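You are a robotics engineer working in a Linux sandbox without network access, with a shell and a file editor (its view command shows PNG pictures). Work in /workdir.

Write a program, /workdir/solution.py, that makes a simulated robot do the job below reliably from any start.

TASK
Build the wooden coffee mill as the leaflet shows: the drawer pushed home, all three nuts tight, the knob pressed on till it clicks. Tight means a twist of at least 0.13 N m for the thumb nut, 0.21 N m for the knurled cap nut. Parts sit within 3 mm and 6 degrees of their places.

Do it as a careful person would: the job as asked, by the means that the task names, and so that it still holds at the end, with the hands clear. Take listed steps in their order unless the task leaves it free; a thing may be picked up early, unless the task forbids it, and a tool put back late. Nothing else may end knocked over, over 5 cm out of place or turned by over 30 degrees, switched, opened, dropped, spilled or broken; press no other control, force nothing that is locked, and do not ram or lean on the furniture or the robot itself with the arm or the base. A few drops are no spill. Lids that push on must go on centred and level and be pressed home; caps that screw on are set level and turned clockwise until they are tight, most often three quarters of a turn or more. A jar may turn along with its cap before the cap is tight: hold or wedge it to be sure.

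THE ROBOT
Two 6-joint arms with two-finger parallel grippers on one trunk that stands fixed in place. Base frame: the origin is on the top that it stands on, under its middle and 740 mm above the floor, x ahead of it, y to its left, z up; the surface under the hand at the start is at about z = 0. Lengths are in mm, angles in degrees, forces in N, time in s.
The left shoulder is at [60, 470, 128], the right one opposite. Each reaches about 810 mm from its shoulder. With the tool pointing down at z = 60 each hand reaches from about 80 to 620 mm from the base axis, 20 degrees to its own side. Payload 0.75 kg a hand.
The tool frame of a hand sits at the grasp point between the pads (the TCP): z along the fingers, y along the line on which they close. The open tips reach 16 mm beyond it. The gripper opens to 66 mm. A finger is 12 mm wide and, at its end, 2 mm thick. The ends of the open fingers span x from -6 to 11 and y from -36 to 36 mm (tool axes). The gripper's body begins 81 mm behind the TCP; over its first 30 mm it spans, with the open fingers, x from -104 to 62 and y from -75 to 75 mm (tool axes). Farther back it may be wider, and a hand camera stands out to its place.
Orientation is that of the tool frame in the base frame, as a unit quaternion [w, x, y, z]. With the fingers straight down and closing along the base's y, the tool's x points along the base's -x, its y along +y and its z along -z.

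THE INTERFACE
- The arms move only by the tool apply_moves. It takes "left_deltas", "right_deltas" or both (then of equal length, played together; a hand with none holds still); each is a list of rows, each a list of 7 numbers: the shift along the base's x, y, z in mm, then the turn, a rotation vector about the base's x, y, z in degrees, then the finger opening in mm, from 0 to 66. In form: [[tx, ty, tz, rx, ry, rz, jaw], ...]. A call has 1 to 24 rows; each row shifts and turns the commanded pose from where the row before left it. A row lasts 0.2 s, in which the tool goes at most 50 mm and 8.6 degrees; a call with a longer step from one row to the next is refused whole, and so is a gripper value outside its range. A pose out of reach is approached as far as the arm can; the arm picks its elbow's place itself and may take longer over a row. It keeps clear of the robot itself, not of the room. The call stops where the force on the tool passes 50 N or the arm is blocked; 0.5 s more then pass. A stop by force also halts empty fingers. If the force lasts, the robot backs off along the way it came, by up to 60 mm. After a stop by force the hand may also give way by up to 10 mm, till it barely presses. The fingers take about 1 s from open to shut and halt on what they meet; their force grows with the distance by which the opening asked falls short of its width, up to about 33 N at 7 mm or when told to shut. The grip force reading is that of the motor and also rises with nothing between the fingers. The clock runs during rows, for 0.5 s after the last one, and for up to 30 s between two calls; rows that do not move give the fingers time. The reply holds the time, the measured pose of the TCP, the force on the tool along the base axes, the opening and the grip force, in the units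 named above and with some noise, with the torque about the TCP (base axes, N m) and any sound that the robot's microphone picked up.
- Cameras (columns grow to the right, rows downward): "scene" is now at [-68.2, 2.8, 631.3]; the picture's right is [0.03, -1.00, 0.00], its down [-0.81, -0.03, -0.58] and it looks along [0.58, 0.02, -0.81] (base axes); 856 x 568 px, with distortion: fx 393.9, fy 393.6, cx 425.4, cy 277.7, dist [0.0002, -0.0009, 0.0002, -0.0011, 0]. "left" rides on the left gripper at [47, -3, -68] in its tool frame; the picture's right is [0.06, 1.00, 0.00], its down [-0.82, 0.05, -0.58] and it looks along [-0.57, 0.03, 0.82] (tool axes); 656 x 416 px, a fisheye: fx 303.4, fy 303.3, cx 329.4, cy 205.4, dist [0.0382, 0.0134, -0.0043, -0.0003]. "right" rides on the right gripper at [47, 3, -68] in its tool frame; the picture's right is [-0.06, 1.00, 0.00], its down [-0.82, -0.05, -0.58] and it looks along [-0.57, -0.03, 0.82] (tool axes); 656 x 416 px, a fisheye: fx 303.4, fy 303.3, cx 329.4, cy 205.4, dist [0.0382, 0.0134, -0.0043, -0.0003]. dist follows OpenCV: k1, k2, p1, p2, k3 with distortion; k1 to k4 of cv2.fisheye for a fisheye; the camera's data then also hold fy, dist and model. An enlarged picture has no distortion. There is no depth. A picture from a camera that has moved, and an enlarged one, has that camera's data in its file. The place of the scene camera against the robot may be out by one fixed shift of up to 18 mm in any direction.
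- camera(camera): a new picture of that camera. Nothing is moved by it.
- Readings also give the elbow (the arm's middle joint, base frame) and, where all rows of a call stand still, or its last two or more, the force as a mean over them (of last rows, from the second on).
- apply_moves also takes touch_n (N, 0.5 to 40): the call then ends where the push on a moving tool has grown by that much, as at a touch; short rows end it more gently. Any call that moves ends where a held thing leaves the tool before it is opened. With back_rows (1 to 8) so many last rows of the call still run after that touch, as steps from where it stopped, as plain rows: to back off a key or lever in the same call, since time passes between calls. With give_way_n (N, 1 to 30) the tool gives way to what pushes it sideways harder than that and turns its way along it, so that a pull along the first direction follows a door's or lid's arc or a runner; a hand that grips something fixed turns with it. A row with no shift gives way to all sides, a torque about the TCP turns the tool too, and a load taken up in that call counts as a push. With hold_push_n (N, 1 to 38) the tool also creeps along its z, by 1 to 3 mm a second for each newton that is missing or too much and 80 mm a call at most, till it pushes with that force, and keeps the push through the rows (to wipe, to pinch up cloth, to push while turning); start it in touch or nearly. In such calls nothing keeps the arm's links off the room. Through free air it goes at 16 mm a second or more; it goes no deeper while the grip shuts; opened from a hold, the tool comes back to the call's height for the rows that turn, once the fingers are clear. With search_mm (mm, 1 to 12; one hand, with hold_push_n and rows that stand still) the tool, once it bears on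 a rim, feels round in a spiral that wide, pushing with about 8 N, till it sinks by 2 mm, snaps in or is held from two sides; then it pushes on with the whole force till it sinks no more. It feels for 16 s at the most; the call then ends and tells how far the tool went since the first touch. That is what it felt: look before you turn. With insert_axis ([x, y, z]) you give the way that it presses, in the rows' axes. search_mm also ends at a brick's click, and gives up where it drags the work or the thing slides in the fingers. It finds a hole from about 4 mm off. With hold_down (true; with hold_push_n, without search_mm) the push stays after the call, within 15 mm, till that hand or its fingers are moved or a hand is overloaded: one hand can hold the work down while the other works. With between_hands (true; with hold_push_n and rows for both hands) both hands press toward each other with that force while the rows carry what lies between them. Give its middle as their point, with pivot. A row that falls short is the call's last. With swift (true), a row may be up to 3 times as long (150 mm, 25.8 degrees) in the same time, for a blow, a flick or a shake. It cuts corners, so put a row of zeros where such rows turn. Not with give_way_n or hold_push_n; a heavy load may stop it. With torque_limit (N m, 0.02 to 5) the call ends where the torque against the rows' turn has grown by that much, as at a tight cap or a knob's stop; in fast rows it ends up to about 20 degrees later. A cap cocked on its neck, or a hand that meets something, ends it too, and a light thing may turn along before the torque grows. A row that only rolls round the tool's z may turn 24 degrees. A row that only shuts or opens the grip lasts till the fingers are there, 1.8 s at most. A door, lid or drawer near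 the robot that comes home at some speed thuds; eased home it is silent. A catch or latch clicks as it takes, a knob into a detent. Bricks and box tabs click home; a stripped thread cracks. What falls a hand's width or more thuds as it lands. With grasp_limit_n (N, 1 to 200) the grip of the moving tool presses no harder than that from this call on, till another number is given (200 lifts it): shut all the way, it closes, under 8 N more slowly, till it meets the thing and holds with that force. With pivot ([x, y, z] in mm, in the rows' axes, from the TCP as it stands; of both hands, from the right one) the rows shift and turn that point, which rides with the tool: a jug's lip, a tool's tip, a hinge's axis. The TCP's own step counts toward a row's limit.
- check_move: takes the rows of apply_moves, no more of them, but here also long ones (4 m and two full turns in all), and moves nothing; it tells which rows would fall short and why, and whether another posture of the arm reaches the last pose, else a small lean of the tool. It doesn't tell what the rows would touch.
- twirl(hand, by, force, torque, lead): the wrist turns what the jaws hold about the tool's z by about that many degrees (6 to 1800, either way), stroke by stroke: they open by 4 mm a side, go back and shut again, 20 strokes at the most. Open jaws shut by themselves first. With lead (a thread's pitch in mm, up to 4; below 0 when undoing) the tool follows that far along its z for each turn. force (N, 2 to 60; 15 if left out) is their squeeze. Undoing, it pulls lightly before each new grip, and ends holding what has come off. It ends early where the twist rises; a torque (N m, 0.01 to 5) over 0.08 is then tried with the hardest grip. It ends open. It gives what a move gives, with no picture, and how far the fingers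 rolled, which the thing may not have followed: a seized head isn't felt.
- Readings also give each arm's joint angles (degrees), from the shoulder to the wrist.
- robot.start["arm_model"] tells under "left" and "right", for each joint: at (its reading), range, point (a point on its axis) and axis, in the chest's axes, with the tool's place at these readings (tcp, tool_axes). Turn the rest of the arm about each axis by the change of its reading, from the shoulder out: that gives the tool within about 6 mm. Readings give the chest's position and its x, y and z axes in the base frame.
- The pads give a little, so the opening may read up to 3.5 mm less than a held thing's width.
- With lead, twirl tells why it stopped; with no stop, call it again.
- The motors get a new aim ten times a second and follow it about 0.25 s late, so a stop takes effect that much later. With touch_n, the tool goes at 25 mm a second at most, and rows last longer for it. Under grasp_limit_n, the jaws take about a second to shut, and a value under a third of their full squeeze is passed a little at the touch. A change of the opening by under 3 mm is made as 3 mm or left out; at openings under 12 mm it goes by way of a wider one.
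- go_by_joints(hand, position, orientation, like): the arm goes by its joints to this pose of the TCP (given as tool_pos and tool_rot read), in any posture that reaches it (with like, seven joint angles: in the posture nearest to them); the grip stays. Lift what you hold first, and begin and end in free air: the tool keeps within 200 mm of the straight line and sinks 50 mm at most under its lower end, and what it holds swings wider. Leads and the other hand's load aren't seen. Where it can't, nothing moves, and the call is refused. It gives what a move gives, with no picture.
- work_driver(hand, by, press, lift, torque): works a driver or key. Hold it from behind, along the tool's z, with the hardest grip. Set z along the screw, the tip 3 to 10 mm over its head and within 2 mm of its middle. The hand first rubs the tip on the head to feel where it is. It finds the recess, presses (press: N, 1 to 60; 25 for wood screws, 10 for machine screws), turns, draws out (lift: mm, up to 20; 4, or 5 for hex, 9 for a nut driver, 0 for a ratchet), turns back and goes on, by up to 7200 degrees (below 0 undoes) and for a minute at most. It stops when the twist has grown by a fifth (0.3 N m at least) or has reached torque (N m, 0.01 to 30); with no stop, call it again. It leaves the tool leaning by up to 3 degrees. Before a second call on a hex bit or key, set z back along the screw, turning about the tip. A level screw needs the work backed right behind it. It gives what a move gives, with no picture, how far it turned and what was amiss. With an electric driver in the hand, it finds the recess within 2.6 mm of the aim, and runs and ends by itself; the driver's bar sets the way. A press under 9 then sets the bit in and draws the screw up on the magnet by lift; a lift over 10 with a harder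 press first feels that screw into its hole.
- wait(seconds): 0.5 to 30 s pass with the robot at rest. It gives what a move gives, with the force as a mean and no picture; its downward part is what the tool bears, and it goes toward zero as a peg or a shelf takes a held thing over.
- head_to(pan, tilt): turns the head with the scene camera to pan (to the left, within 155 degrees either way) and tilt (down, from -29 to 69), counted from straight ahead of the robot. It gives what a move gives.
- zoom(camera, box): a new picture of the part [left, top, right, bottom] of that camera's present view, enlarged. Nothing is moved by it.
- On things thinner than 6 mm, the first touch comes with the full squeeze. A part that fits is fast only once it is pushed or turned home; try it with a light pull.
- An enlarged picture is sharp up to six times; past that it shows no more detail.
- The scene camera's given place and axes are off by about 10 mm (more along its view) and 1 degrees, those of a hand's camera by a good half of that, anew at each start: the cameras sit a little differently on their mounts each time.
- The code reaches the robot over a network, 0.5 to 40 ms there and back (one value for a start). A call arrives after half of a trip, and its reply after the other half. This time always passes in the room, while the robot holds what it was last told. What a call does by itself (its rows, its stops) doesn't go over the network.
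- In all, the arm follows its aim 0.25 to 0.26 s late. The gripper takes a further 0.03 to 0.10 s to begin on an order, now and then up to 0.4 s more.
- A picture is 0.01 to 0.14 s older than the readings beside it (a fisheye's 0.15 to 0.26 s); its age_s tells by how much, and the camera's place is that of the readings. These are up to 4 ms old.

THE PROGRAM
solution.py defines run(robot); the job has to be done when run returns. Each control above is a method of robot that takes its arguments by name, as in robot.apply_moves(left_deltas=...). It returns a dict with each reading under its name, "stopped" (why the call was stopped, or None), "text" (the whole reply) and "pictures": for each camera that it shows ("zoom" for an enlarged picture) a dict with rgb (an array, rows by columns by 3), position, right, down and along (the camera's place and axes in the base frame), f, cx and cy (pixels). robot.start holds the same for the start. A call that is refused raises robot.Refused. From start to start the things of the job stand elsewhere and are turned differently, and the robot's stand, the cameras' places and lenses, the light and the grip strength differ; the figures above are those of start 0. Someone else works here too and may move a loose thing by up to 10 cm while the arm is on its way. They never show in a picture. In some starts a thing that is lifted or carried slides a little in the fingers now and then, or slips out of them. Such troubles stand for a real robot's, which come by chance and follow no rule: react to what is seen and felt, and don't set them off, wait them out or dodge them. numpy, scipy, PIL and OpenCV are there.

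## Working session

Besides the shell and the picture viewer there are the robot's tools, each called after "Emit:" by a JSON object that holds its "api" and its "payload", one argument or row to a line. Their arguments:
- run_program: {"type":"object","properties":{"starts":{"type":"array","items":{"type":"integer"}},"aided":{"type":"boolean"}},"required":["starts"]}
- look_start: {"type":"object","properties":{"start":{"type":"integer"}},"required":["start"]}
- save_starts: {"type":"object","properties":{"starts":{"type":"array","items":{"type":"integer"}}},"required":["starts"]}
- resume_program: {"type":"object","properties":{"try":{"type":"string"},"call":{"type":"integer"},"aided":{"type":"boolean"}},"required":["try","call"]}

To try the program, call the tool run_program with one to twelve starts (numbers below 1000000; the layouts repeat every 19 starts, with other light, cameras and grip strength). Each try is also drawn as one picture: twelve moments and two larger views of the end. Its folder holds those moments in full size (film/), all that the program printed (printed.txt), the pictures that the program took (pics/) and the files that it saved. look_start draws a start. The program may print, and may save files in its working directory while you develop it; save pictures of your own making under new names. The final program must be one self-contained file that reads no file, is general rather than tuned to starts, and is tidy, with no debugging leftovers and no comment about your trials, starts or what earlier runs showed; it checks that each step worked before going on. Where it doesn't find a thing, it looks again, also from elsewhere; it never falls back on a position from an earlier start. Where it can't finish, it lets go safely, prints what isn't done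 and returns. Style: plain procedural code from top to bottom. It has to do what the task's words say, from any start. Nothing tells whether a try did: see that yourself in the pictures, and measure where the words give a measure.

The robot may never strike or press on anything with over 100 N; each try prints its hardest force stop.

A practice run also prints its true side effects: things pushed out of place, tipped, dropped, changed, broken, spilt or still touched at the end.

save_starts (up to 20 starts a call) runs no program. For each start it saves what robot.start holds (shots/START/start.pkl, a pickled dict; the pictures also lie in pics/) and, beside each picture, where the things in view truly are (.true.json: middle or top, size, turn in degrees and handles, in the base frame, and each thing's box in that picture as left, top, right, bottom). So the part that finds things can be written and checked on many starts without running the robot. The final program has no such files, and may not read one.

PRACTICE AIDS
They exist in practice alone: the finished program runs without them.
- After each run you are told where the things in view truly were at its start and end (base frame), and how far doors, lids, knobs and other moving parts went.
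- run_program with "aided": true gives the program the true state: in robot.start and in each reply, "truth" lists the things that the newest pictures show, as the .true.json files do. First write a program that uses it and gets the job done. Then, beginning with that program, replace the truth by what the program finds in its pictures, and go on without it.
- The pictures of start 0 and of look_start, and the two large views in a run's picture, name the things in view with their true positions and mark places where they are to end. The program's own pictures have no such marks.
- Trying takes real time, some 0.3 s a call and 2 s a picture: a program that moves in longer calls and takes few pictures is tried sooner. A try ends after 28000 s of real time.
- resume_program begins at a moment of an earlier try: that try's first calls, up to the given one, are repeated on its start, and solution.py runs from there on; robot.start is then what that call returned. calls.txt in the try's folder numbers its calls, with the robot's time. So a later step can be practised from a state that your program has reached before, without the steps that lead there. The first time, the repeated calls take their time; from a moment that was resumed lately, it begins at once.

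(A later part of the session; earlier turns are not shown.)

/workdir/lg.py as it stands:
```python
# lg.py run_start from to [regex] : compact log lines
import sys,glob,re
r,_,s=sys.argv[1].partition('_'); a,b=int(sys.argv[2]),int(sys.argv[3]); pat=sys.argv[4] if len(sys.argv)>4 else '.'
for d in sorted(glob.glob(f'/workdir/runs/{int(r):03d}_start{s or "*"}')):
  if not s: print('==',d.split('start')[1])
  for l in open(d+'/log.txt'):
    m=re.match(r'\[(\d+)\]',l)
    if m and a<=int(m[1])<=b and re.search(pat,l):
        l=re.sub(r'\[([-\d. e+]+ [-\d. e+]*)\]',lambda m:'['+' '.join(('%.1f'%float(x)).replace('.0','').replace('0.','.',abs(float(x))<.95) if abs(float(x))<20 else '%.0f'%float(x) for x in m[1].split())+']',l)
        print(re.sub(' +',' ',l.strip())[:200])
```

```bash
cd /workdir && python3 lg.py 47_85 150 300 | cut -c1-220 | head -120
```

```text
[150] move right 19 cmd [-44 48 13.3] got [-43 49 16.4] at [27 -217 71] F [1.7 -6.6 -2] gap 55.1
[151] move right 5 cmd [-.1 -4.6 -15.9] got [-.4 .1 -11.9] at [27 -217 59] F [.5 1.4 4.3] gap 55.1
[152] move right 5 cmd [.3 0 -11.1] got [-1.4 .1 -9.6] at [25 -216 49] F [-2.2 -.7 12] gap 55.1
[153] move right 5 cmd [2.4 -.1 -4.4] got [-.1 .4 -1.3] at [25 -216 48] F [-1.7 -4.7 22] gap 55.1
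[156] move right 3 cmd [0 0 0] got [0 0 0] at [25 -216 48] F [-.5 .5 -1.5] gap 65.3
[157] move right 7 cmd [3.6 2.3 47] got [2 .8 42] at [27 -215 91] F [0 -1.1 -6.8] gap 65.3
[157] ===== drawer 1.2328743956153123 right pitch 8.000000000000114
[159] move right 28 cmd [-27 -9.5 -9.9] got [-27 -4.5 -1.6] at [.4 -220 89] F [-.7 1.5 4.2] gap 65.3
[160] fit drawer share 0.38 moved [-.4 -3.2 -1.9 -.4 .3 -.3] 1.2s
[161] move right 3 cmd [4.3 -3.5 -27] got [3.1 -4 -26] at [3.5 -224 63] F [-1.4 .9 4.8] gap 65.3
[162] fit drawer share 0.39 moved [.2 .2 .1 .3 -.6 .1] 1.1s
[163] move right 5 cmd [1.6 .8 -11.8] got [3 .5 -12.3] at [6.5 -223 50] F [-.8 2.5 4.7] gap 65.3
[164] move right 5 cmd [.4 .9 -12] got [-.6 .4 -12.2] at [6 -223 38] F [-.3 1.8 4.6] gap 65.3
[165] move right 5 cmd [2 .8 -7.7] got [1.6 1 -7.4] at [7.6 -222 31] F [-.7 1.3 5] gap 65.3
[166] move right 4 cmd [.8 -0 -2.9] got [2.1 .6 -3.4] at [9.7 -221 27] F [-.6 2.9 4.4] gap 65.3
[167] move right 3 cmd [0 0 0] got [.1 -.1 -0] at [9.8 -221 27] F [-.3 -.6 5.1] gap 55.1 {'grasp_limit_n': 200}
[168] move right 5 cmd [-2.1 5.4 35] got [-.2 -.5 27] at [9.6 -222 54] F [-.2 .1 -7.7] gap 55.1
[169] fit drawer share 0.43 moved [-.1 .1 .7 -.1 .2 0] 1.3s
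[170] STOPPED apply_moves stopped in row 8 (right hand): the held thing left the tool; the commanded pose is now the measured one
[170] TEXT heard: thud | stopped in row 8 (right hand): the held thing left the tool; the commanded pose is now the measured one
[172] PRINT Trying again, as the drawer slipped from the fingers.
[172] CHECKPOINT failed resume at 172 371.3
[173] fit drawer share 0.01 moved [-3.2 -2.4 -1.5 -.2 -.1 .1] 0.8s
[174] fit drawer share 0.03 moved [-34 -21 9.3 -36 47 -2.9] 2.2s
[175] move right 8 cmd [134 114 21] got [131 114 20] at [164 -98 214] F [-3.2 -8 -2.6] gap 0.0
[176] move right 3 cmd [0 0 0] got [.1 .8 -.1] at [165 -97 214] F [-2.2 -7.5 -3.8] gap 66.0
[177] fit mix share 0.34 moved [.2 -.5 -2 -.4 -.2 -0] 1.0s
[177] fit mix share 0.34 moved [.2 -.5 -2 -.4 -.2 -0] 1.5s
[178] move right 15 cmd [110 -377 12.6] got [120 -372 15.9] at [284 -469 230] F [7.4 .6 4] gap 66.0
[181] fit drawer share 0.26 moved [-56 10.8 -1.4 -.1 .1 -82] 4.5s
[181] fit drawer share 0.15 moved [53 8.9 -1 0 -.1 100] 2.0s
[181] fit drawer share 0.40 moved [-56 10.8 -2.5 -1.2 1.2 -81] 3.0s
[181] fit drawer share 0.16 moved [-76 -5.3 .5 -.1 .2 -80] 1.7s
[181] FIT_AT scene drawer [98 -302] 0.28 [41 -324 38] 178
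[182] move right 12 cmd [-248 183 -108] got [-256 179 -108] at [29 -290 123] F [0 .2 3.6] gap 66.0
[184] fit drawer share 0.32 moved [-32 26 .4 -.6 .1 -82] 6.1s
[184] FIT_AT right drawer [74 -319] 0.32 [42 -325 .4] 1
[184] relay drawer inf 4.471978881024797 ['right'] [252 -351 0] 0.0
[185] move right 8 cmd [101 -23 -37] got [104 -21 -38] at [132 -311 85] F [4 6.3 .7] gap 66.0
[186] fit drawer share 0.48 moved [.9 1 .7 -.2 .3 -0] 0.3s
[187] move right 3 cmd [-5.8 -.3 -24] got [-3.2 -.4 -21] at [129 -312 64] F [1.7 .6 5.3] gap 66.0
[188] fit drawer share 0.53 moved [-.5 0 .4 -.2 .4 .1] 0.3s
[189] move right 5 cmd [-4.7 -.1 -11.1] got [-5.2 .8 -11.6] at [124 -311 52] F [1 .9 5.7] gap 66.0
[190] move right 5 cmd [-2.9 -1.4 -11.6] got [-3.2 -1.6 -11] at [121 -313 41] F [1.8 1.4 5.1] gap 66.0
[191] move right 5 cmd [-2.2 -.2 -9.2] got [-1.3 1.1 -10.2] at [119 -312 31] F [1.5 .9 4.6] gap 66.0
[192] move right 4 cmd [-1.6 -1.2 -2] got [0 -.1 -.1] at [119 -312 31] F [2 2.6 2.9] gap 66.0
[193] move right 4 cmd [-1.7 -1.2 -2] got [0 0 0] at [119 -312 31] F [1.6 1.5 2.9] gap 66.0
[194] move right 4 cmd [-1.6 -1.2 -2] got [0 0 0] at [119 -312 31] F [2.2 2.8 4.3] gap 66.0
[196] move right 3 cmd [0 0 0] got [.2 -.1 0] at [119 -313 31] F [-1.7 -2.3 0] gap 55.1 {'grasp_limit_n': 200}
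[197] move right 5 cmd [1.9 1.7 31] got [2 2 28] at [121 -310 59] F [.5 -.1 -6.6] gap 55.1
[198] fit drawer share 0.71 moved [-.2 0 2 .2 1.1 .3] 0.3s
[199] move right 11 cmd [204 -34 -8] got [207 -28 -5.2] at [329 -338 54] F [1.8 1.7 3.9] gap 55.1
[200] move right 5 cmd [-.6 -2.3 -12] got [-0 -2.6 -11.8] at [329 -341 42] F [2.3 1.2 3.5] gap 55.1
[201] move right 5 cmd [-1.6 2.7 -9.6] got [-.9 .5 -7.4] at [328 -340 34] F [2.8 .9 5.7] gap 55.1
[202] move right 4 cmd [0 .5 -4.4] got [.8 .4 -3.2] at [329 -340 31] F [.7 -.5 11.1] gap 55.1
[203] move right 4 cmd [-.6 -.4 -3] got [0 -0 -.3] at [329 -340 31] F [3.1 -.5 21] gap 55.1
[206] move right 3 cmd [0 0 0] got [0 0 0] at [329 -340 31] F [-4 -2 -2] gap 65.0
[207] move right 7 cmd [12.5 1.2 47] got [11.2 2.2 41] at [340 -338 72] F [.1 .9 -6.6] gap 65.0
[207] ===== drawer 1.039706453514466 right pitch 8.000000000000114
[208] move right 5 cmd [-84 -11.7 7.2] got [-79 -12.3 16.3] at [260 -350 89] F [5.9 4.3 1.9] gap 65.0
[209] fit drawer share 0.33 moved [-.1 0 1.3 -.3 .6 -.3] 0.4s
[210] move right 3 cmd [2.5 .1 -26] got [1.3 1.2 -22] at [262 -349 66] F [1.3 1.4 4.2] gap 65.0
[211] fit drawer share 0.31 moved [-.7 -.4 .1 -.3 .3 -.1] 0.4s
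[212] move right 5 cmd [2.2 -.3 -11.8] got [2.3 -1.4 -13.1] at [264 -350 53] F [-.4 -1.3 .7] gap 65.0
[213] move right 5 cmd [1.5 1.4 -11.9] got [2.5 1.9 -11.4] at [266 -348 42] F [.3 1 3.8] gap 65.0
[214] move right 5 cmd [0 -.5 -8.3] got [-.1 .5 -7.5] at [266 -348 34] F [-.4 2.3 4.8] gap 65.0
[215] move right 4 cmd [.5 -1.1 -3] got [.4 -1 -3.3] at [267 -349 31] F [1.1 1 4.8] gap 65.0
[216] move right 3 cmd [0 0 0] got [-0 -.2 -.2] at [267 -349 31] F [-2.2 -.4 4.9] gap 55.1 {'grasp_limit_n': 200}
[217] move right 5 cmd [4.7 3.4 35] got [-.2 -.1 26] at [267 -349 57] F [.6 1.1 -8.1] gap 55.1
[218] fit drawer share 0.31 moved [.6 -0 .6 -.1 -.2 .1] 0.6s
[220] move right 26 cmd [68 303 -1] got [71 306 3.9] at [338 -44 61] F [1.8 2 1.9] gap 55.1
[221] fit drawer share 0.30 moved [.1 -.1 -.2 -.1 .4 -0] 0.9s
[222] fit mix share 0.38 moved [-2.5 1.4 1.5 .2 .3 -.1] 1.2s
[223] move right 6 cmd [-13.1 2.1 -.1] got [-13.9 -.9 -15.2] at [324 -45 46] F [11.7 14.7 -2] gap 55.1
[224] fit drawer share 0.27 moved [.5 -.6 -.2 1.7 -0 -.8] 0.9s
[225] fit mix share 0.44 moved [0 -.2 .3 .1 .1 .2] 0.6s
[226] move right 3 cmd [-5.3 3.9 -10.6] got [-6.8 3.5 1] at [317 -41 47] F [-7.8 -12.5 -.6] gap 55.1
[227] move right 5 cmd [-2 -2 -8.3] got [0 1 -3.4] at [317 -40 43] F [-.9 -2.2 1.1] gap 55.1
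[228] move right 4 cmd [-.9 -2.3 -4.1] got [-.5 -1 -2.5] at [317 -41 41] F [.7 1.2 3.3] gap 55.1
[229] move right 2 cmd [-.1 -.1 -.9] got [0 0 0] at [317 -41 41] F [1.8 1.6 3.7] gap 55.1
[230] move right 3 cmd [-.2 -.2 -2.1] got [-.3 -1.2 -5.4] at [317 -42 35] F [5 7.1 3.3] gap 55.1
[231] move right 5 cmd [-7.3 3.3 20] got [-3 -1.8 3.9] at [314 -44 39] F [12.4 14.6 -5.4] gap 55.1
[232] move right 5 cmd [-7.6 5.1 1.1] got [-5.2 3 2.1] at [308 -41 41] F [12 13.4 -3.3] gap 55.1
[233] move right 5 cmd [-4.9 1.4 -1] got [-4.8 1 -.4] at [304 -40 41] F [12.6 14.2 -3.7] gap 55.1
[234] fit drawer share 0.24 moved [-1.9 .8 .5 -.6 4.7 .3] 0.8s
[235] fit drawer share 0.25 moved [19.9 -1.9 -4.3 -3 -37 -0] 2.0s
[236] fit mix share 0.45 moved [-11.3 -.6 -.3 -.2 .1 -.1] 0.9s
[236] rel [.2 -92 1.6 4.5 .8 -.2]
[237] move right 5 cmd [9.1 -1.8 -1.9] got [-.7 2.3 -1.9] at [303 -38 39] F [9 16 -2.8] gap 55.1
[238] move right 5 cmd [11.5 -2.7 -3.1] got [8.2 -2.1 4.2] at [311 -40 43] F [-6.6 -8.2 -2.7] gap 55.1
[239] move right 5 cmd [4.2 -3.1 -10.8] got [4.1 -2.6 -7.3] at [315 -43 36] F [-7.6 -11.8 -.2] gap 55.1
[240] move right 3 cmd [-4.8 4.2 23] got [-1.6 1.6 9.8] at [314 -41 46] F [3.3 4.7 -6.2] gap 55.1
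[241] fit drawer share 0.27 moved [0 -.1 .1 .5 -0 -.3] 0.7s
[242] fit mix share 0.44 moved [-1.2 .9 -.1 .1 -.1 -.1] 0.5s
[243] move right 3 cmd [-10.3 -2.8 -6] got [-8.9 -.6 -3.6] at [305 -42 42] F [10 14 -2.3] gap 55.1
[244] move right 4 cmd [-1.3 .3 -10.4] got [-1.6 .6 -1.1] at [303 -41 41] F [2.2 2 .1] gap 55.1
[245] move right 4 cmd [1.3 -.5 -9.6] got [-.2 1.5 -1.5] at [303 -40 40] F [.5 1 5.5] gap 55.1
[246] move right 3 cmd [2.2 -.7 -0] got [.2 -.8 -3.3] at [303 -40 36] F [-7.2 -10 2.7] gap 55.1
[247] move right 5 cmd [-8.8 2.8 14.8] got [-1.5 -.6 .3] at [302 -41 37] F [10.8 14.6 -5] gap 55.1
[248] move right 5 cmd [-8.7 1.9 2] got [-8.8 1 .5] at [293 -40 37] F [9.7 14.2 -6.8] gap 55.1
[249] move right 4 cmd [-3 .9 1.6] got [-4.1 .9 1.3] at [289 -39 38] F [8.5 13.5 -4.4] gap 55.1
[250] fit drawer share 0.24 moved [-1.4 .1 -.9 -.8 2.5 .5] 0.8s
[251] fit drawer share 0.24 moved [18.5 -1.8 -.9 -3.3 -32 .6] 1.0s
[252] fit mix share 0.42 moved [-.1 -.4 .2 .1 -.1 -.6] 0.5s
[252] rel [1.6 -79 -1.7 2.6 1.3 1.5]
[253] move right 5 cmd [-7.5 -1.4 .5] got [-8.5 -.8 2.8] at [280 -40 41] F [8.8 14.7 -2.3] gap 55.1
[254] move right 5 cmd [-8 .9 -1.8] got [-5.3 0 -.5] at [275 -40 41] F [8.6 12.3 -4.8] gap 55.1
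[255] move right 5 cmd [-8.6 1.8 -1.2] got [-7.4 0 -.8] at [267 -40 40] F [10.1 14.8 -2.5] gap 55.1
[256] move right 5 cmd [-8.2 1.5 -1] got [-10.3 2.6 -.3] at [257 -37 40] F [3.5 4.5 -4.4] gap 55.1
[257] move right 4 cmd [-3.9 1.1 .7] got [-3 1.1 .1] at [254 -36 40] F [5 7.4 -3.4] gap 55.1
[258] move right 4 cmd [-2.5 -.7 -.1] got [-4.4 -.1 -.3] at [250 -36 39] F [7 13.3 -2.5] gap 55.1
[259] fit drawer share 0.25 moved [.8 -0 -2.8 .3 -2.1 -.3] 0.3s
[260] fit drawer share 0.29 moved [19.1 -2.1 -3.5 -3.8 -33 -.7] 2.2s
[261] fit mix share 0.45 moved [-.7 -.3 .4 -.1 -0 .6] 0.4s
[261] rel [-.2 -42 -4 -.8 -.4 -.8]
[263] move right 3 cmd [0 0 0] got [0 0 0] at [250 -36 39] F [-1.1 -4.3 -2.3] gap 65.0
[264] move right 8 cmd [.7 .4 57] got [-.1 .2 49] at [250 -36 88] F [.1 .7 -6.5] gap 65.0
[264] push 3.2388780535228625e-07 right 0.0
[265] move right 19 cmd [66 -9.4 -20] got [67 -5.1 -5.4] at [316 -41 82] F [-3.4 -6.4 .5] gap 0.0
[266] move right 5 cmd [-.6 1.1 -12] got [-.9 .9 -10.9] at [316 -40 72] F [2.1 3.3 4] gap 0.0
```

View /workdir/runs/047_start85/film.png

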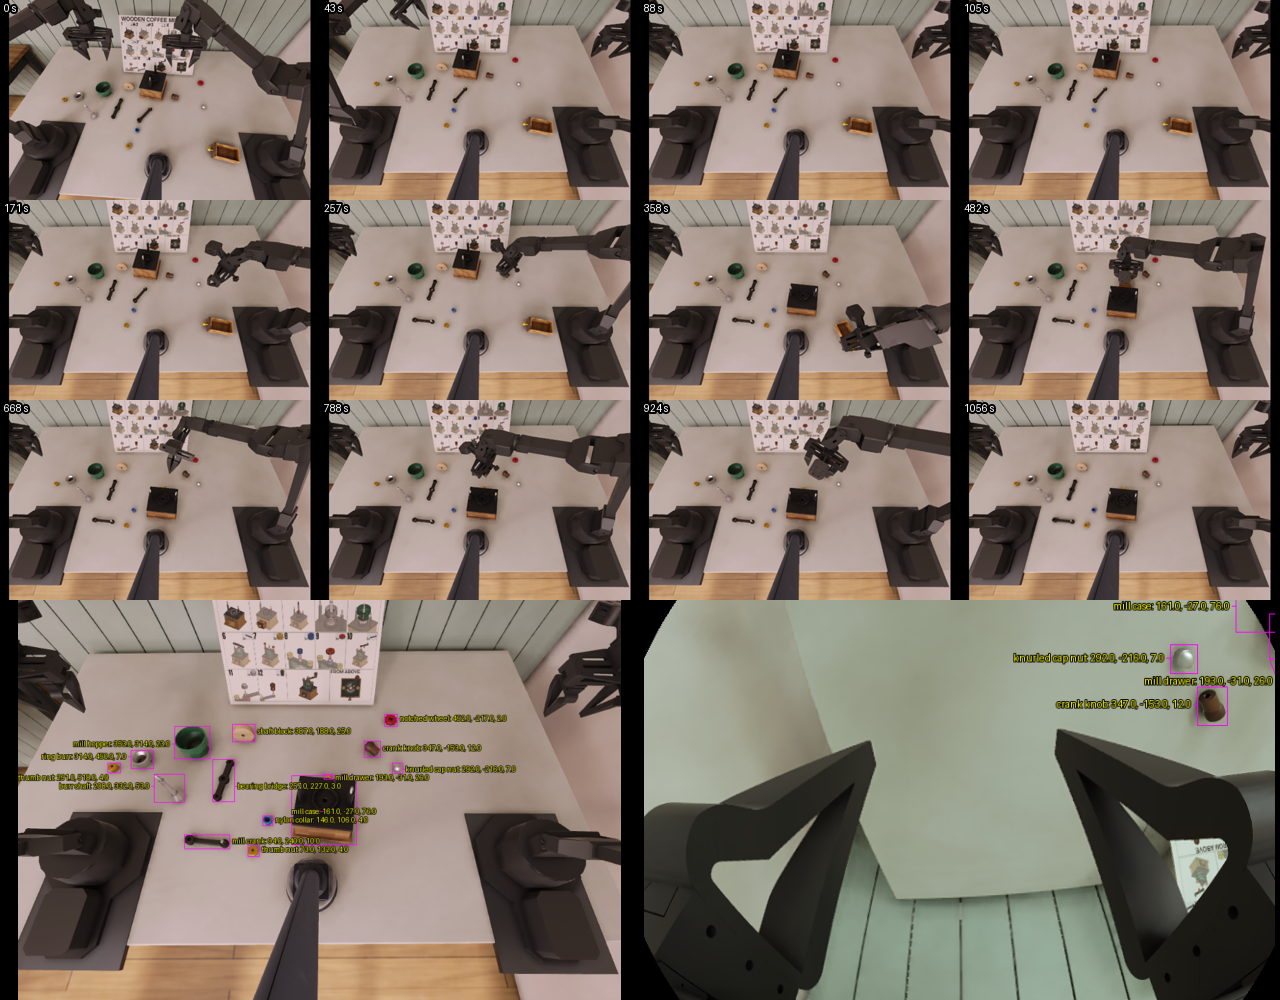

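```bash
cd /workdir && cat src/h_zfind.py src/c_parts.py
```

```text
# ---------------------------------------------------------------- finding things on the table
# A tint is a colour against the table's, in logarithms: how bright, how much redder than green, greener than blue.

BARE, IRON, STEEL = (-0.1, 0, 0), (-1.45, 0.04, 0.04), (-0.35, 0, 0.02)
TINTS = {'case': IRON, 'drawer': (-0.9, 0.37, 0.43), 'hopper': (-1.2, -0.5, 0.3), 'bridge': IRON, 'crank': IRON,
         'wheel': (-1.2, 1.1, 0.4), 'collar': (-0.8, -0.35, -0.45), 'thumb nut': (-0.7, 0.2, 0.95),
         'knob': (-0.95, 0.3, 0.25), 'ring': STEEL, 'shaft': STEEL, 'block': (-0.2, 0.07, 0.28), 'cap nut': STEEL}
RESTS = {'case': [0], 'drawer': [0, 90, 180, 270], 'hopper': [0, 75, 180], 'bridge': [0, 90], 'crank': [0, 90, 270, 180],
         'knob': [83, 0, 180, 135], 'ring': [0, 90, 180], 'shaft': [0, 96], 'cap nut': [0, 90, 180, 114, 148],
         'thumb nut': [0, 90], 'collar': [0, 90], 'wheel': [0, 90], 'block': [0, 90]}  # the tilts at which things can lie
PLATES = [box(-185, 185, y - 120, y + 120, 0, 3, spacing=30) for y in (-470, 470)]  # dark, under the arms
PANS = (0, 70, -70, 140, -140)
CELL = 2.5
GRID = np.stack(np.meshgrid(np.arange(-500, 800, CELL), np.arange(-700, 700, CELL), 0.0), -1)[:, :, 0]

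# How dark the leaflet is, from 0 to 9, in squares of 15 mm: twenty rows from its top down.
INK = """
0445445443345554246330000000 1222233221231122221222100021 2000342001530002220023300052 0010000100000100011200014300
0286200443000310034421048800 0799501554002551145543048720 0688403853002431255455354551 1012011111120111333334432221
3000221001530004420015410021 0032000100000000000000001200 0043000241010420003810004200 0355200454023210030300015410
0343100443025453145421024310 1011111010113223122343112100 4000333001600000400111113000 0000000000000046200003889300
0021000170000078500003979300 0021010050000399800003979400 1134321220000398600002787300 2343123111111113111111121111
"""


def free_pixels(view, plates=PLATES):
    """Where the picture shows neither the robot nor a thing that is already known."""
    covered = np.zeros(view['rgb'].shape[:2], np.uint8)
    hands = [body for hand in HANDS for body in placed(hand_solids(reading(hand, 'finger_gap')), tool_now(hand))]
    for body in solids_around() + ROBOT + plates + hands:
        dots = all_dots([body])
        dots = dots[carry(inv(view['at']), dots)[:, 2] > 25]
        if len(dots):
            cv2.fillConvexPoly(covered, cv2.convexHull(project(view, dots).astype(np.int32)), 1)
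    return cv2.dilate(covered, np.ones((7, 7), np.uint8)) == 0


def on_grid(view, image, height):
    """The image as it would lie on a level at this height; zero where the view doesn't reach."""
    pixels = project(view, GRID + height * Z)
    return sample(image.astype(np.float32), pixels) * in_frame(view, pixels)


def soft(image, width):
    return cv2.GaussianBlur(image, (0, 0), width)


def cells_in(outline):
    mask = np.zeros(GRID.shape[:2], np.uint8)
    return cv2.fillConvexPoly(mask, cv2.convexHull(((outline - GRID[0, 0, :2]) / CELL).astype(np.int32)), 1) > 0


def likeness(tints, tint):
    return np.exp(-0.5 * (((tints - tint) / [0.45, *[0.06 + 0.25 * size(tint[1:])] * 2]) ** 2).sum(-1))


def chart(view):
    """What a view shows of the table: its free pixels, their tints and slopes, and the cells that lie on the table."""
    free = free_pixels(view)
    bare = (on_grid(view, free, 0) > 0.9) & cells_in(state['table'])
    if bare.sum() < 300:
        return None
    logs = np.log(view['rgb'].astype(np.float32) + 12)
    red, green, blue = np.moveaxis(logs - np.median(sample(logs, project(view, GRID[bare])), 0), -1, 0)
    tints = np.dstack([(red + green + blue) / 3, red - green, green - blue])
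    slopes = np.array([cv2.Sobel(soft(logs, 1.0), cv2.CV_32F, dx, 1 - dx) / 8 for dx in (1, 0)])
    slopes /= np.sqrt((slopes ** 2).sum((0, 3)) + 0.05 ** 2)[..., None]
    patches = ndimage.label(on_grid(view, likeness(tints, BARE) * ((slopes ** 2).sum((0, 3)) < 0.3), 0) > 0.3)[0]
    top = bare | np.isin(patches, patches[bare & (patches > 0)])
    top = cells_in(GRID[top, :2]) & (from_shoulders(GRID).min(0) < 660)
    if place_of('leaflet') is not None:
        top &= carry(inv(place_of('leaflet')), GRID)[..., 1] < 80
    return free, tints, slopes, top


def likely_spots(view, kind):
    """Places where the view shows a patch of this kind's tint and size, with edges all round and table beyond."""
    charted, dots = chart(view), all_dots(SHAPES[kind])
    if charted is None:
        return []
    free, tints, slopes, top = charted
    height, width = dots[:, 2].max() / 2, np.ptp(dots, axis=0)[:2].max() / 3 / CELL
    xx, yy, xy = (soft(on_grid(view, (slopes[i] * slopes[j]).sum(-1) * free, height), width)
                  for i, j in ((0, 0), (1, 1), (0, 1)))
    table, seen = (soft(on_grid(view, image * free, height), 2 * width + 6) for image in (likeness(tints, BARE), 1))
    score = soft(on_grid(view, likeness(tints, TINTS[kind]) * free, height), width) * (table / (seen + 0.05)) ** 2
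    score *= np.sqrt(np.abs(xx + yy - 0.9 * np.hypot(xx - yy, 2 * xy))) * (0.15 + 0.85 * top)
    score *= from_shoulders(GRID).min(0) < 740
    peaks = (score == ndimage.maximum_filter(score, int(2 * width) + 9)) & (score > max(0.004, 0.2 * score.max()))
    return sorted(zip(score[peaks], GRID[peaks]), key=lambda peak: -peak[0])[:5]


def on_spot(kind, poses, spot):
    """The poses shifted so that a thing of this kind touches the table, with its middle over the spot."""
    poses = np.array(poses)
    dots = carry(poses, all_dots(SHAPES[kind]))
    poses[:, :2, 3] += spot[:2] - (dots.min(1) + dots.max(1))[:, :2] / 2
    poses[:, 2, 3] -= dots[..., 2].min(1)
    return poses


def rests(kind, spot, tilt):
    """The poses in which a thing of this kind rests on the spot at this tilt."""
    T, dots = pose(turn=tilt * LENGTHWISE.get(kind, -Y)), all_dots(SHAPES[kind])
    if tilt and kind in ('bridge', 'crank'):
        T = max((pose(turn=slope * Y) @ T for slope in range(-9, 10)), key=lambda at: carry(at, dots - dots.mean(0))[:, 2].min())
    length = size(np.ptp(carry(T, dots), axis=0)[:2])
    yaws = FACETS.get(kind, [0])
    if tilt % 180 or kind in PERIOD:
        yaws = np.arange(0, 360 if tilt % 180 else PERIOD[kind], np.clip(800 / length, 5, 10 if kind in FACETS else 20))
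    return on_spot(kind, [flat(0, 0, 0, yaw) @ T for yaw in yaws], spot)


def outlined_spots(view, kind):
    """Places where the view shows the edges of such a thing standing upright, whatever its colour and surroundings."""
    unknown, found = free_pixels(view, []).astype(np.float32), []
    spots = GRID[::32, ::32].reshape(-1, 3)
    for spot in spots[in_frame(view, project(view, spots)) & (from_shoulders(spots).min(0) < 700)]:
        for score, at, _ in shifts_that_fit(SHAPES[kind], rests(kind, spot, 0)[0], view, 45, [], True):
            pixels = project(view, carry(at, all_dots(SHAPES[kind])))
            found.append((score * (sample(unknown, pixels) * in_frame(view, pixels)).mean(), at[:3, 3] * [1, 1, 0]))
    for _ in range(3):
        if found:
            best = max(found, key=lambda entry: entry[0])
            found = [entry for entry in found if size(entry[1] - best[1]) > 20]
            yield best


def come_to_rest(name, at):
    """How a thing lies after it has been let go in this pose."""
    kind, tilt = things[name]['kind'], tilt_of(at)
    fall = min((rest - tilt for rest in RESTS[kind]), key=abs)
    dots = carry(at, all_dots(SHAPES[kind]))
    return on_spot(kind, [pose(turn=fall * unit(np.cross(Z, at[:3, 2]))) @ at], (dots.min(0) + dots.max(0)) / 2)[0]


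def on_knurls(kind, at):
    return kind in FACETS and 20 < tilt_of(at) < 160


def fit_at(view, kind, spot, spread=ON_TABLE):
    """Enlarges the view on a spot and fits a thing of this kind there, in the ways that it can lie.

    Returns how sure the best fit is, its pose, and how sure the next best is.
    """
    dots, free, others = all_dots(SHAPES[kind]), free_pixels(view, []).astype(np.float32), solids_around() + ROBOT
    within, fits = 8 + 0.3 * np.ptp(dots, axis=0).max(), []
    ways = [rests(kind, spot, tilt) for tilt in RESTS[kind]]
    close = zoom_in(view, carry(np.concatenate(ways), dots[::10]).reshape(-1, 3), within + 5)
    for poses in ways:
        if on_knurls(kind, poses[0]):
            at = surest(fit_near(SHAPES[kind], some, close, within, ON_KNURLS, others) for some in np.split(poses, 4))[0]
            at, share = fit_near(SHAPES[kind], spun(at, FACETS[kind]), close, 3, ON_KNURLS, others)
        else:
            at, share = fit_near(SHAPES[kind], poses, close, within, spread, others)
        pixels = project(view, carry(at, dots))
        unknown = min(1.0, (sample(free, pixels) * in_frame(view, pixels)).mean() / 0.7)
        afloat = carry(at, dots)[:, 2].min() / (4 * spread[2])
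        fits.append((share * unknown / (1 + afloat ** 2) * (0.75 if fits else 1), at))
        if fits[-1][0] > SURE:
            break
    fits.sort(key=lambda fit: -fit[0])
    return *fits[0], fits[1][0] if len(fits) > 1 else 0.0


def fit_leaflet(view):
    """The upright pose at which the leaflet's ink matches the picture best, and how well, up to 1."""
    sheet = np.stack(np.meshgrid(np.arange(-202.5, 203, 15), np.arange(284.5, -1, -15), 0.0), -1).reshape(-1, 3)
    ink = np.array([float(digit) for digit in INK if digit.isdigit()])
    sheet, dark = carry(SHAPES['leaflet'][0]['at'], sheet), -soft(view['tone'].mean(2), 3)

    def match(places, step):
        poses = np.tile(np.eye(4), (len(places), 1, 1))
        poses[:, :3, :3], poses[:, :2, 3] = euler('Z', [places[:, 2]]), places[:, :2]
        pixels = project(view, carry(poses, sheet[::step]))
        seen, values = in_frame(view, pixels), sample(dark, pixels)
        values = (values - (values * seen).sum(1, keepdims=True) / (seen.sum(1, keepdims=True) + 1e-9)) * seen
        return unit(values) @ unit(ink[::step] - ink[::step].mean())

    spots = GRID[::5, ::5].reshape(-1, 3)
    spots = spots[in_frame(view, project(view, spots)) & (np.linalg.norm(spots, axis=1) < 850)]
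    places = [np.c_[spots[:, :2], bearing(spots.T) - 90 + turn] for turn in range(-45, 46, 6)]
    scores = np.concatenate([match(some, 5) for some in places])
    steps = np.stack(np.meshgrid(*[np.arange(-2, 3)] * 3), -1).reshape(-1, 3) * [3, 3, 1.5]
    places = (np.vstack(places)[np.argsort(-scores)[:30], None] + steps).reshape(-1, 3)
    scores = match(places, 1)
    x, y, yaw = places[scores.argmax()]
    return flat(x, y, 0, yaw), scores.max()


def head_view(pan):
    for hand in HANDS:
        park(hand)
    ask('head_to', pan=pan, tilt=64)
    view = as_view(ask('camera', camera='scene')['pictures']['scene'])
    return dict(view, camera='scene', at=view['at'] @ state['head'])


def correct_head(view, seen, true):
    """Takes the head's camera to sit so that what it saw at one pose is at the other."""
    state['head'] = state['head'] @ inv(view['at']) @ true @ inv(seen) @ view['at']
    view['at'] = true @ inv(seen) @ view['at']


def find_case():
    for pan in PANS:
        view = head_view(pan)
        for _, spot in likely_spots(view, 'case'):
            share, at, _ = fit_at(view, 'case', spot, (30, 30, 30, 3, 3, 20))
            if share > ENOUGH:
                note_place('case', at=flat(*at[:2, 3], 0, yaw_of(at)))
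                correct_head(view, at, place_of('case'))
                return view
    raise Failed('the case is nowhere to be seen')


def find_leaflet():
    best = 0.5
    for pan in PANS:
        at, match = fit_leaflet(head_view(pan))
        if match > best:
            best = match
            note_place('leaflet', at=at)
        if best > 0.75:
            return


def vantage_views(near):
    """One view of the table after another: from the head, and from the hands, beginning near this point."""
    yield head_view(0)
    yield from map(hand_view, lookouts(near, 260, 2))
    yield from map(head_view, PANS[1:])
    spots = table_spots(-60)
    while len(spots):
        near = spots[np.linalg.norm(spots - near, axis=1).argmin()]
        spots = spots[np.linalg.norm(spots - near, axis=1) > 220]
        yield from map(hand_view, lookouts(near, 260, 1))


def look_closer(name, point):
    if min(distance(body, carry(inv(body['at']), point)) for body in solids_around() + ROBOT + walls()) < 3:
        return
    needed, found = ENOUGH if name in LENGTHWISE else FAIR, None  # long, straight edges are easily mistaken
    for hand in lookouts(point, 200, 2, (15, 0, 30)):
        share, at, rival = fit_at(hand_view(hand), things[name]['kind'], point)
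        if share > needed:
            found = at
        if share < needed / 2 or share > max(needed, 1.45 * rival):
            break
    if found is not None:
        note_place(name, at=found)


def search_view(view, names, spotter, trusted):
    """Seeks these things in one view. What it leaves in doubt, a hand goes to look at."""
    doubts = []
    for name in missing(names):
        kind, guesses = things[name]['kind'], []
        for score, spot in spotter(view, kind):
            share, at, _ = fit_at(view, kind, spot)
            if share > SURE and trusted:
                note_place(name, at=at)
                break
            if share > 0.05:
                guesses.append((score * share, share, name, carry(at, all_dots(SHAPES[kind]).mean(0))))
        doubts += sorted(guesses, key=lambda guess: -guess[0])[:2]
    for _, _, name, point in sorted(doubts, key=lambda doubt: -doubt[1]):
        if missing([name]):
            look_closer(name, point)


def search(names, near, untouched=False):
    """Finds these things on the table: by their tints, or failing that by their outlines.

    How a thing lies after a mishap shows only from close by.
    """
    for spotter in (likely_spots, outlined_spots):
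        for number, view in enumerate(vantage_views(near)):
            search_view(view, names, spotter, untouched and number == 0 or view['camera'] in HANDS)
            if not missing(names) or number > 1 and not missing(SEATS):
                return
    raise Lost(f'the {missing(names)[0]} is nowhere to be seen')


def survey():
    """Finds everything on the table, and calibrates the cameras and the arms on the way."""
    names = sorted([*SEATS, 'block'], key=lambda name: list(TINTS).index(name.rstrip(' 12')))
    things.update({name: dict(kind=name.rstrip(' 12')) for name in ['case', 'leaflet', *names]})
    for hand in HANDS:
        calibrate_mount(hand, state['robot'].start['pictures'][hand])
    for hand in HANDS:
        relax(hand)
    learn_table()
    view = find_case()
    find_leaflet()
    first = place_of('case')
    calibrate_arms()
    case = place_of('case')
    correct_head(view, min(spun(first, (0, 180)), key=lambda at: abs(gap(at, case)[5])), case)
    find_leaflet()
    learn_table()
    search(names, case[:3, 3] + 120 * unit(case[:3, 3]), untouched=True)
    learn_table()
# ---------------------------------------------------------------- the mill's parts, the other things, the hand
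# A part's own frame lies on its axis, at its underside, as it sits in the mill. The case's front faces its -y.

def plain(body, bore=0.0):
    """A solid whose edges don't show, but for those of a bore within this radius."""
    return dict(body, edges=body['edges'][np.hypot(*body['edges'][:, :2].T) < bore], plain=True)


POSTS = (-50, 50)
CRANK_ARM = 80.0
KNOB_HEIGHT = 38.2
CASE_WALLS = [(-60, -56), (-30.6, -56), (-28.8, -53), (-28.8, 40), (28.8, 40), (28.8, -53), (30.6, -56), (60, -56),
              (60, 56), (-60, 56)]
COGS = polygon([18, 18, 15.9, 15.9], 10, -4.5)
SHAPES = {
    'case': [box(-68, 68, -64, 64, 0, 12, spacing=2, fillet=3.5), prism(CASE_WALLS, 12, 50, spacing=2),
             box(-60, 60, -56, 56, 50, 74, spacing=2), box(-63, 63, -59, 59, 74, 80, spacing=2, fillet=2.5),
             box(-25, 25, -56.3, -56, 56, 68, spacing=2),
             lathe([(4.2, 80), (26.9, 80), (26.9, 96), (24.8, 96), (23.3, 94), (23.3, 88), (5.4, 88), (4.2, 86.8)],
                   spacing=1.5)]
    + [lathe([(0, 80), (5.9, 80), (5.9, 136, 1), (2.9, 136), (2.9, 154.7), (1.6, 156), (0, 156)], flat(x, 0, 0))
       for x in POSTS],
    'drawer': [prism(rectangle(-28, 28, 0, 94), 0, 36.2, holes=[rectangle(-24.3, 24.3, 3.5, 90.3)], fillet=1.2,
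                     spacing=1.5),
               plain(box(-27, 27, 1, 93, 0, 4, spacing=3)), box(-29, 29, -8, 0, 0, 40.2, fillet=1.5, spacing=1.5),
               lathe([(0, 8), (5.8, 8), (5.8, 16.7), (9.7, 19, 0.6), (9.7, 30.1, 1.5), (0, 30.1)],
                     pose((0, 0, 20.3), (90, 0, 0)))],
    'shaft': [lathe([(0, 0), (4, 0), (4, 7), (15, 7), (8, 25), (6, 25), (6, 87.6), (5.55, 88.1), (0, 88.1)]),
              prism(polygon([4.68], 6, 30), 86, 100.1, bevel=0.84, spacing=0.7),
              lathe([(0, 100), (2.95, 100), (2.95, 109.6), (1.6, 111), (0, 111)], spacing=0.7)],
    'ring': [lathe([(16, 0), (22.95, 0), (22.95, 18.9), (17.95, 18.9), (12.75, 11.85)])]
    + [box(-3.85, 3.85, a, b, 0.75, 6.6, fillet=0.5, spacing=0.5) for a, b in ((22, 26.6), (-26.6, -22))],
    'hopper': [lathe([(27.45, 0), (30.8, 0), (30.8, 19.4), (38.8, 29.3), (38.8, 49.3, 0.8), (35.6, 49.3), (35.6, 29.4),
                      (27.45, 19.3)], spacing=1.5)],
    'bridge': [lathe([(6.3, 0), (12.95, 0, 0.8), (12.95, 10.1, 0.8), (6.3, 10.1)])]
    + [lathe([(3.5, 0), (9.95, 0, 0.8), (9.95, 10.1, 0.8), (3.5, 10.1)], flat(x, 0, 0)) for x in POSTS]
    + [box(a, b, -6.7, 6.7, 0, 9.7, fillet=0.8) for a, b in ((-44, -9), (9, 44))],
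    'thumb nut': [prism(polygon([11.5, 11.18, 10.83, 11.18], 12), 0, 13.1, bevel=0.5, spacing=0.7),
                  plain(lathe([(3.23, 0), (5, 0), (5, 13.1), (3.23, 13.1)], spacing=0.5), 4)],
    'collar': [lathe([(6.4, 1), (7.4, 0), (9.9, 0), (10.4, 0.5), (10.4, 12.5), (9.9, 13), (7.4, 13), (6.4, 12)],
                     spacing=0.7)],
    'wheel': [prism(COGS, 0, 9, holes=[COGS * 0.36], bevel=0.5, spacing=0.7)],
    'crank': [lathe([(6, 0, 1), (10.95, 0, 1), (10.95, 13.2, 1), (6, 13.2, 1)]),
              plain(prism(polygon([7.5], 6, 30), 0, 13.2, holes=[polygon([4.85], 6, 30)], spacing=0.7), 5.2),
              box(10, 78, -5.85, 5.85, 0.5, 8.9, fillet=1.5),
              lathe([(0, 0.3), (9.9, 0.3, 1), (9.9, 9, 1), (3.5, 9), (3.5, 24.2), (2.5, 25.2), (0, 25.2)],
                    flat(CRANK_ARM, 0, 0), spacing=0.7)],
    'cap nut': [prism(polygon([12.1, 11.78, 11.4, 11.78], 12), 0, 11, bevel=0.5, spacing=0.7),
                lathe([(0, 11), (11.15, 11), (9.15, 15.9, SMOOTH), (3.9, 19.3, SMOOTH), (0, 19.4)], spacing=0.7),
                plain(lathe([(3.3, 0), (5, 0), (5, 8), (3.3, 8)], spacing=0.25), 4)],
    'knob': [lathe([(3.8, 17), (3.8, 1), (4.8, 0), (11.8, 0), (12.4, 0.6), (12.4, 18), (14.8, 25.2, 3), (14.8, 32.1),
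                    (8.9, 38.2), (0, 38.2), (0, 17)])],
    'block': [lathe([(4.4, 0), (27.8, 0, 0.5), (27.8, 16, 0.5), (4.4, 16)], spacing=1.5)],
    'leaflet': [box(-222, 222, -10, 312, -5, 0, at=pose(turn=(63, 0, 0)), spacing=4)],
}

# The straight edges of the finger on the tool's +y side, with its pad at y = 0.
FINGER_EDGES = np.array([
    [(7.65, -0.11, 16.25), (-2.23, -0.11, 15.8)], [(7.65, -0.11, 16.25), (15.09, 4.05, -23.44)],
    [(-2.23, -0.11, 15.8), (-24.7, 6.13, -45.3)], [(7.65, 1.62, 16.25), (15.17, 19.66, -23.44)],
    [(1.24, 1.62, -0.7), (4.9, 3.7, -20.55)], [(1.24, 1.62, -0.7), (-3.49, 3.7, -20.94)]])
TIP = np.array([2.7, 0, 16.0])


def finger_solids(side):
    """One finger as wedges that widen toward its root, with its pad at y = 0."""
    wedges = []
    for near, far, x0, x1 in ((0, 4, -3.5, 8.3), (4, 12, -6.5, 10), (12, 24, -11, 12.5), (24, 42, -18, 16),
                              (42, 55, -23, 19), (55, 62, -25, 25), (62, 97, -35, 28)):
        back = [min(1.8 + 0.45 * v, 42) for v in (near, far)]
        outline = [(0, 16 - far), (back[1], 16 - far), (back[0], 16 - near), (0, 16 - near)]
        outline = [(side * y, z) for y, z in outline][::side]
        wedges.append(prism(outline, x0, x1, at=pose(turn=120 * unit([1, 1, 1])), spacing=3 + far / 20))
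    return wedges


def finger_screen(side):
    """A plate through one finger that hides from the hand's camera what that finger hides."""
    back, far = (a + (b - a) * 80 / (a[2] - b[2]) for a, b in FINGER_EDGES[[3, 2]] * [1, side, 1])
    corners = np.array([(8.3, 0.3 * side, 16.8), back + X, far - X, (-2.9, -0.5 * side, 16.6)])
    at = pose(corners[0])
    normal = unit(np.cross(back - corners[0], far - corners[0]))
    at[:3, :3] = np.array([unit(back - corners[0]), np.cross(normal, unit(back - corners[0])), normal]).T
    return prism(carry(inv(at), corners)[:, :2], -0.4, 0.4, at=at, spacing=10)


FINGERS = {side: finger_solids(side) for side in (-1, 1)}
SCREENS = {side: [finger_screen(side)] for side in (-1, 1)}
PALM = [box(-36, 36, -78, 78, -135, -81, spacing=8), box(-108, -36, -30, 30, -165, -81, spacing=10),
        box(34, 66, -18, 18, -110, -56, spacing=6), lathe([(0, -245), (48, -245), (48, -135), (0, -135)], spacing=15)]
FOREARM = [lathe([(0, z), (34, z), (34, z + 35), (34, z + 70), (0, z + 70)], spacing=12) for z in (-90, -160, -230)]


def pair(fingers, opening):
    return [body for side in (-1, 1) for body in placed(fingers[side], pose((0, side * opening / 2, 0)))]


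def hand_solids(opening):
    return pair(FINGERS, opening) + PALM
```

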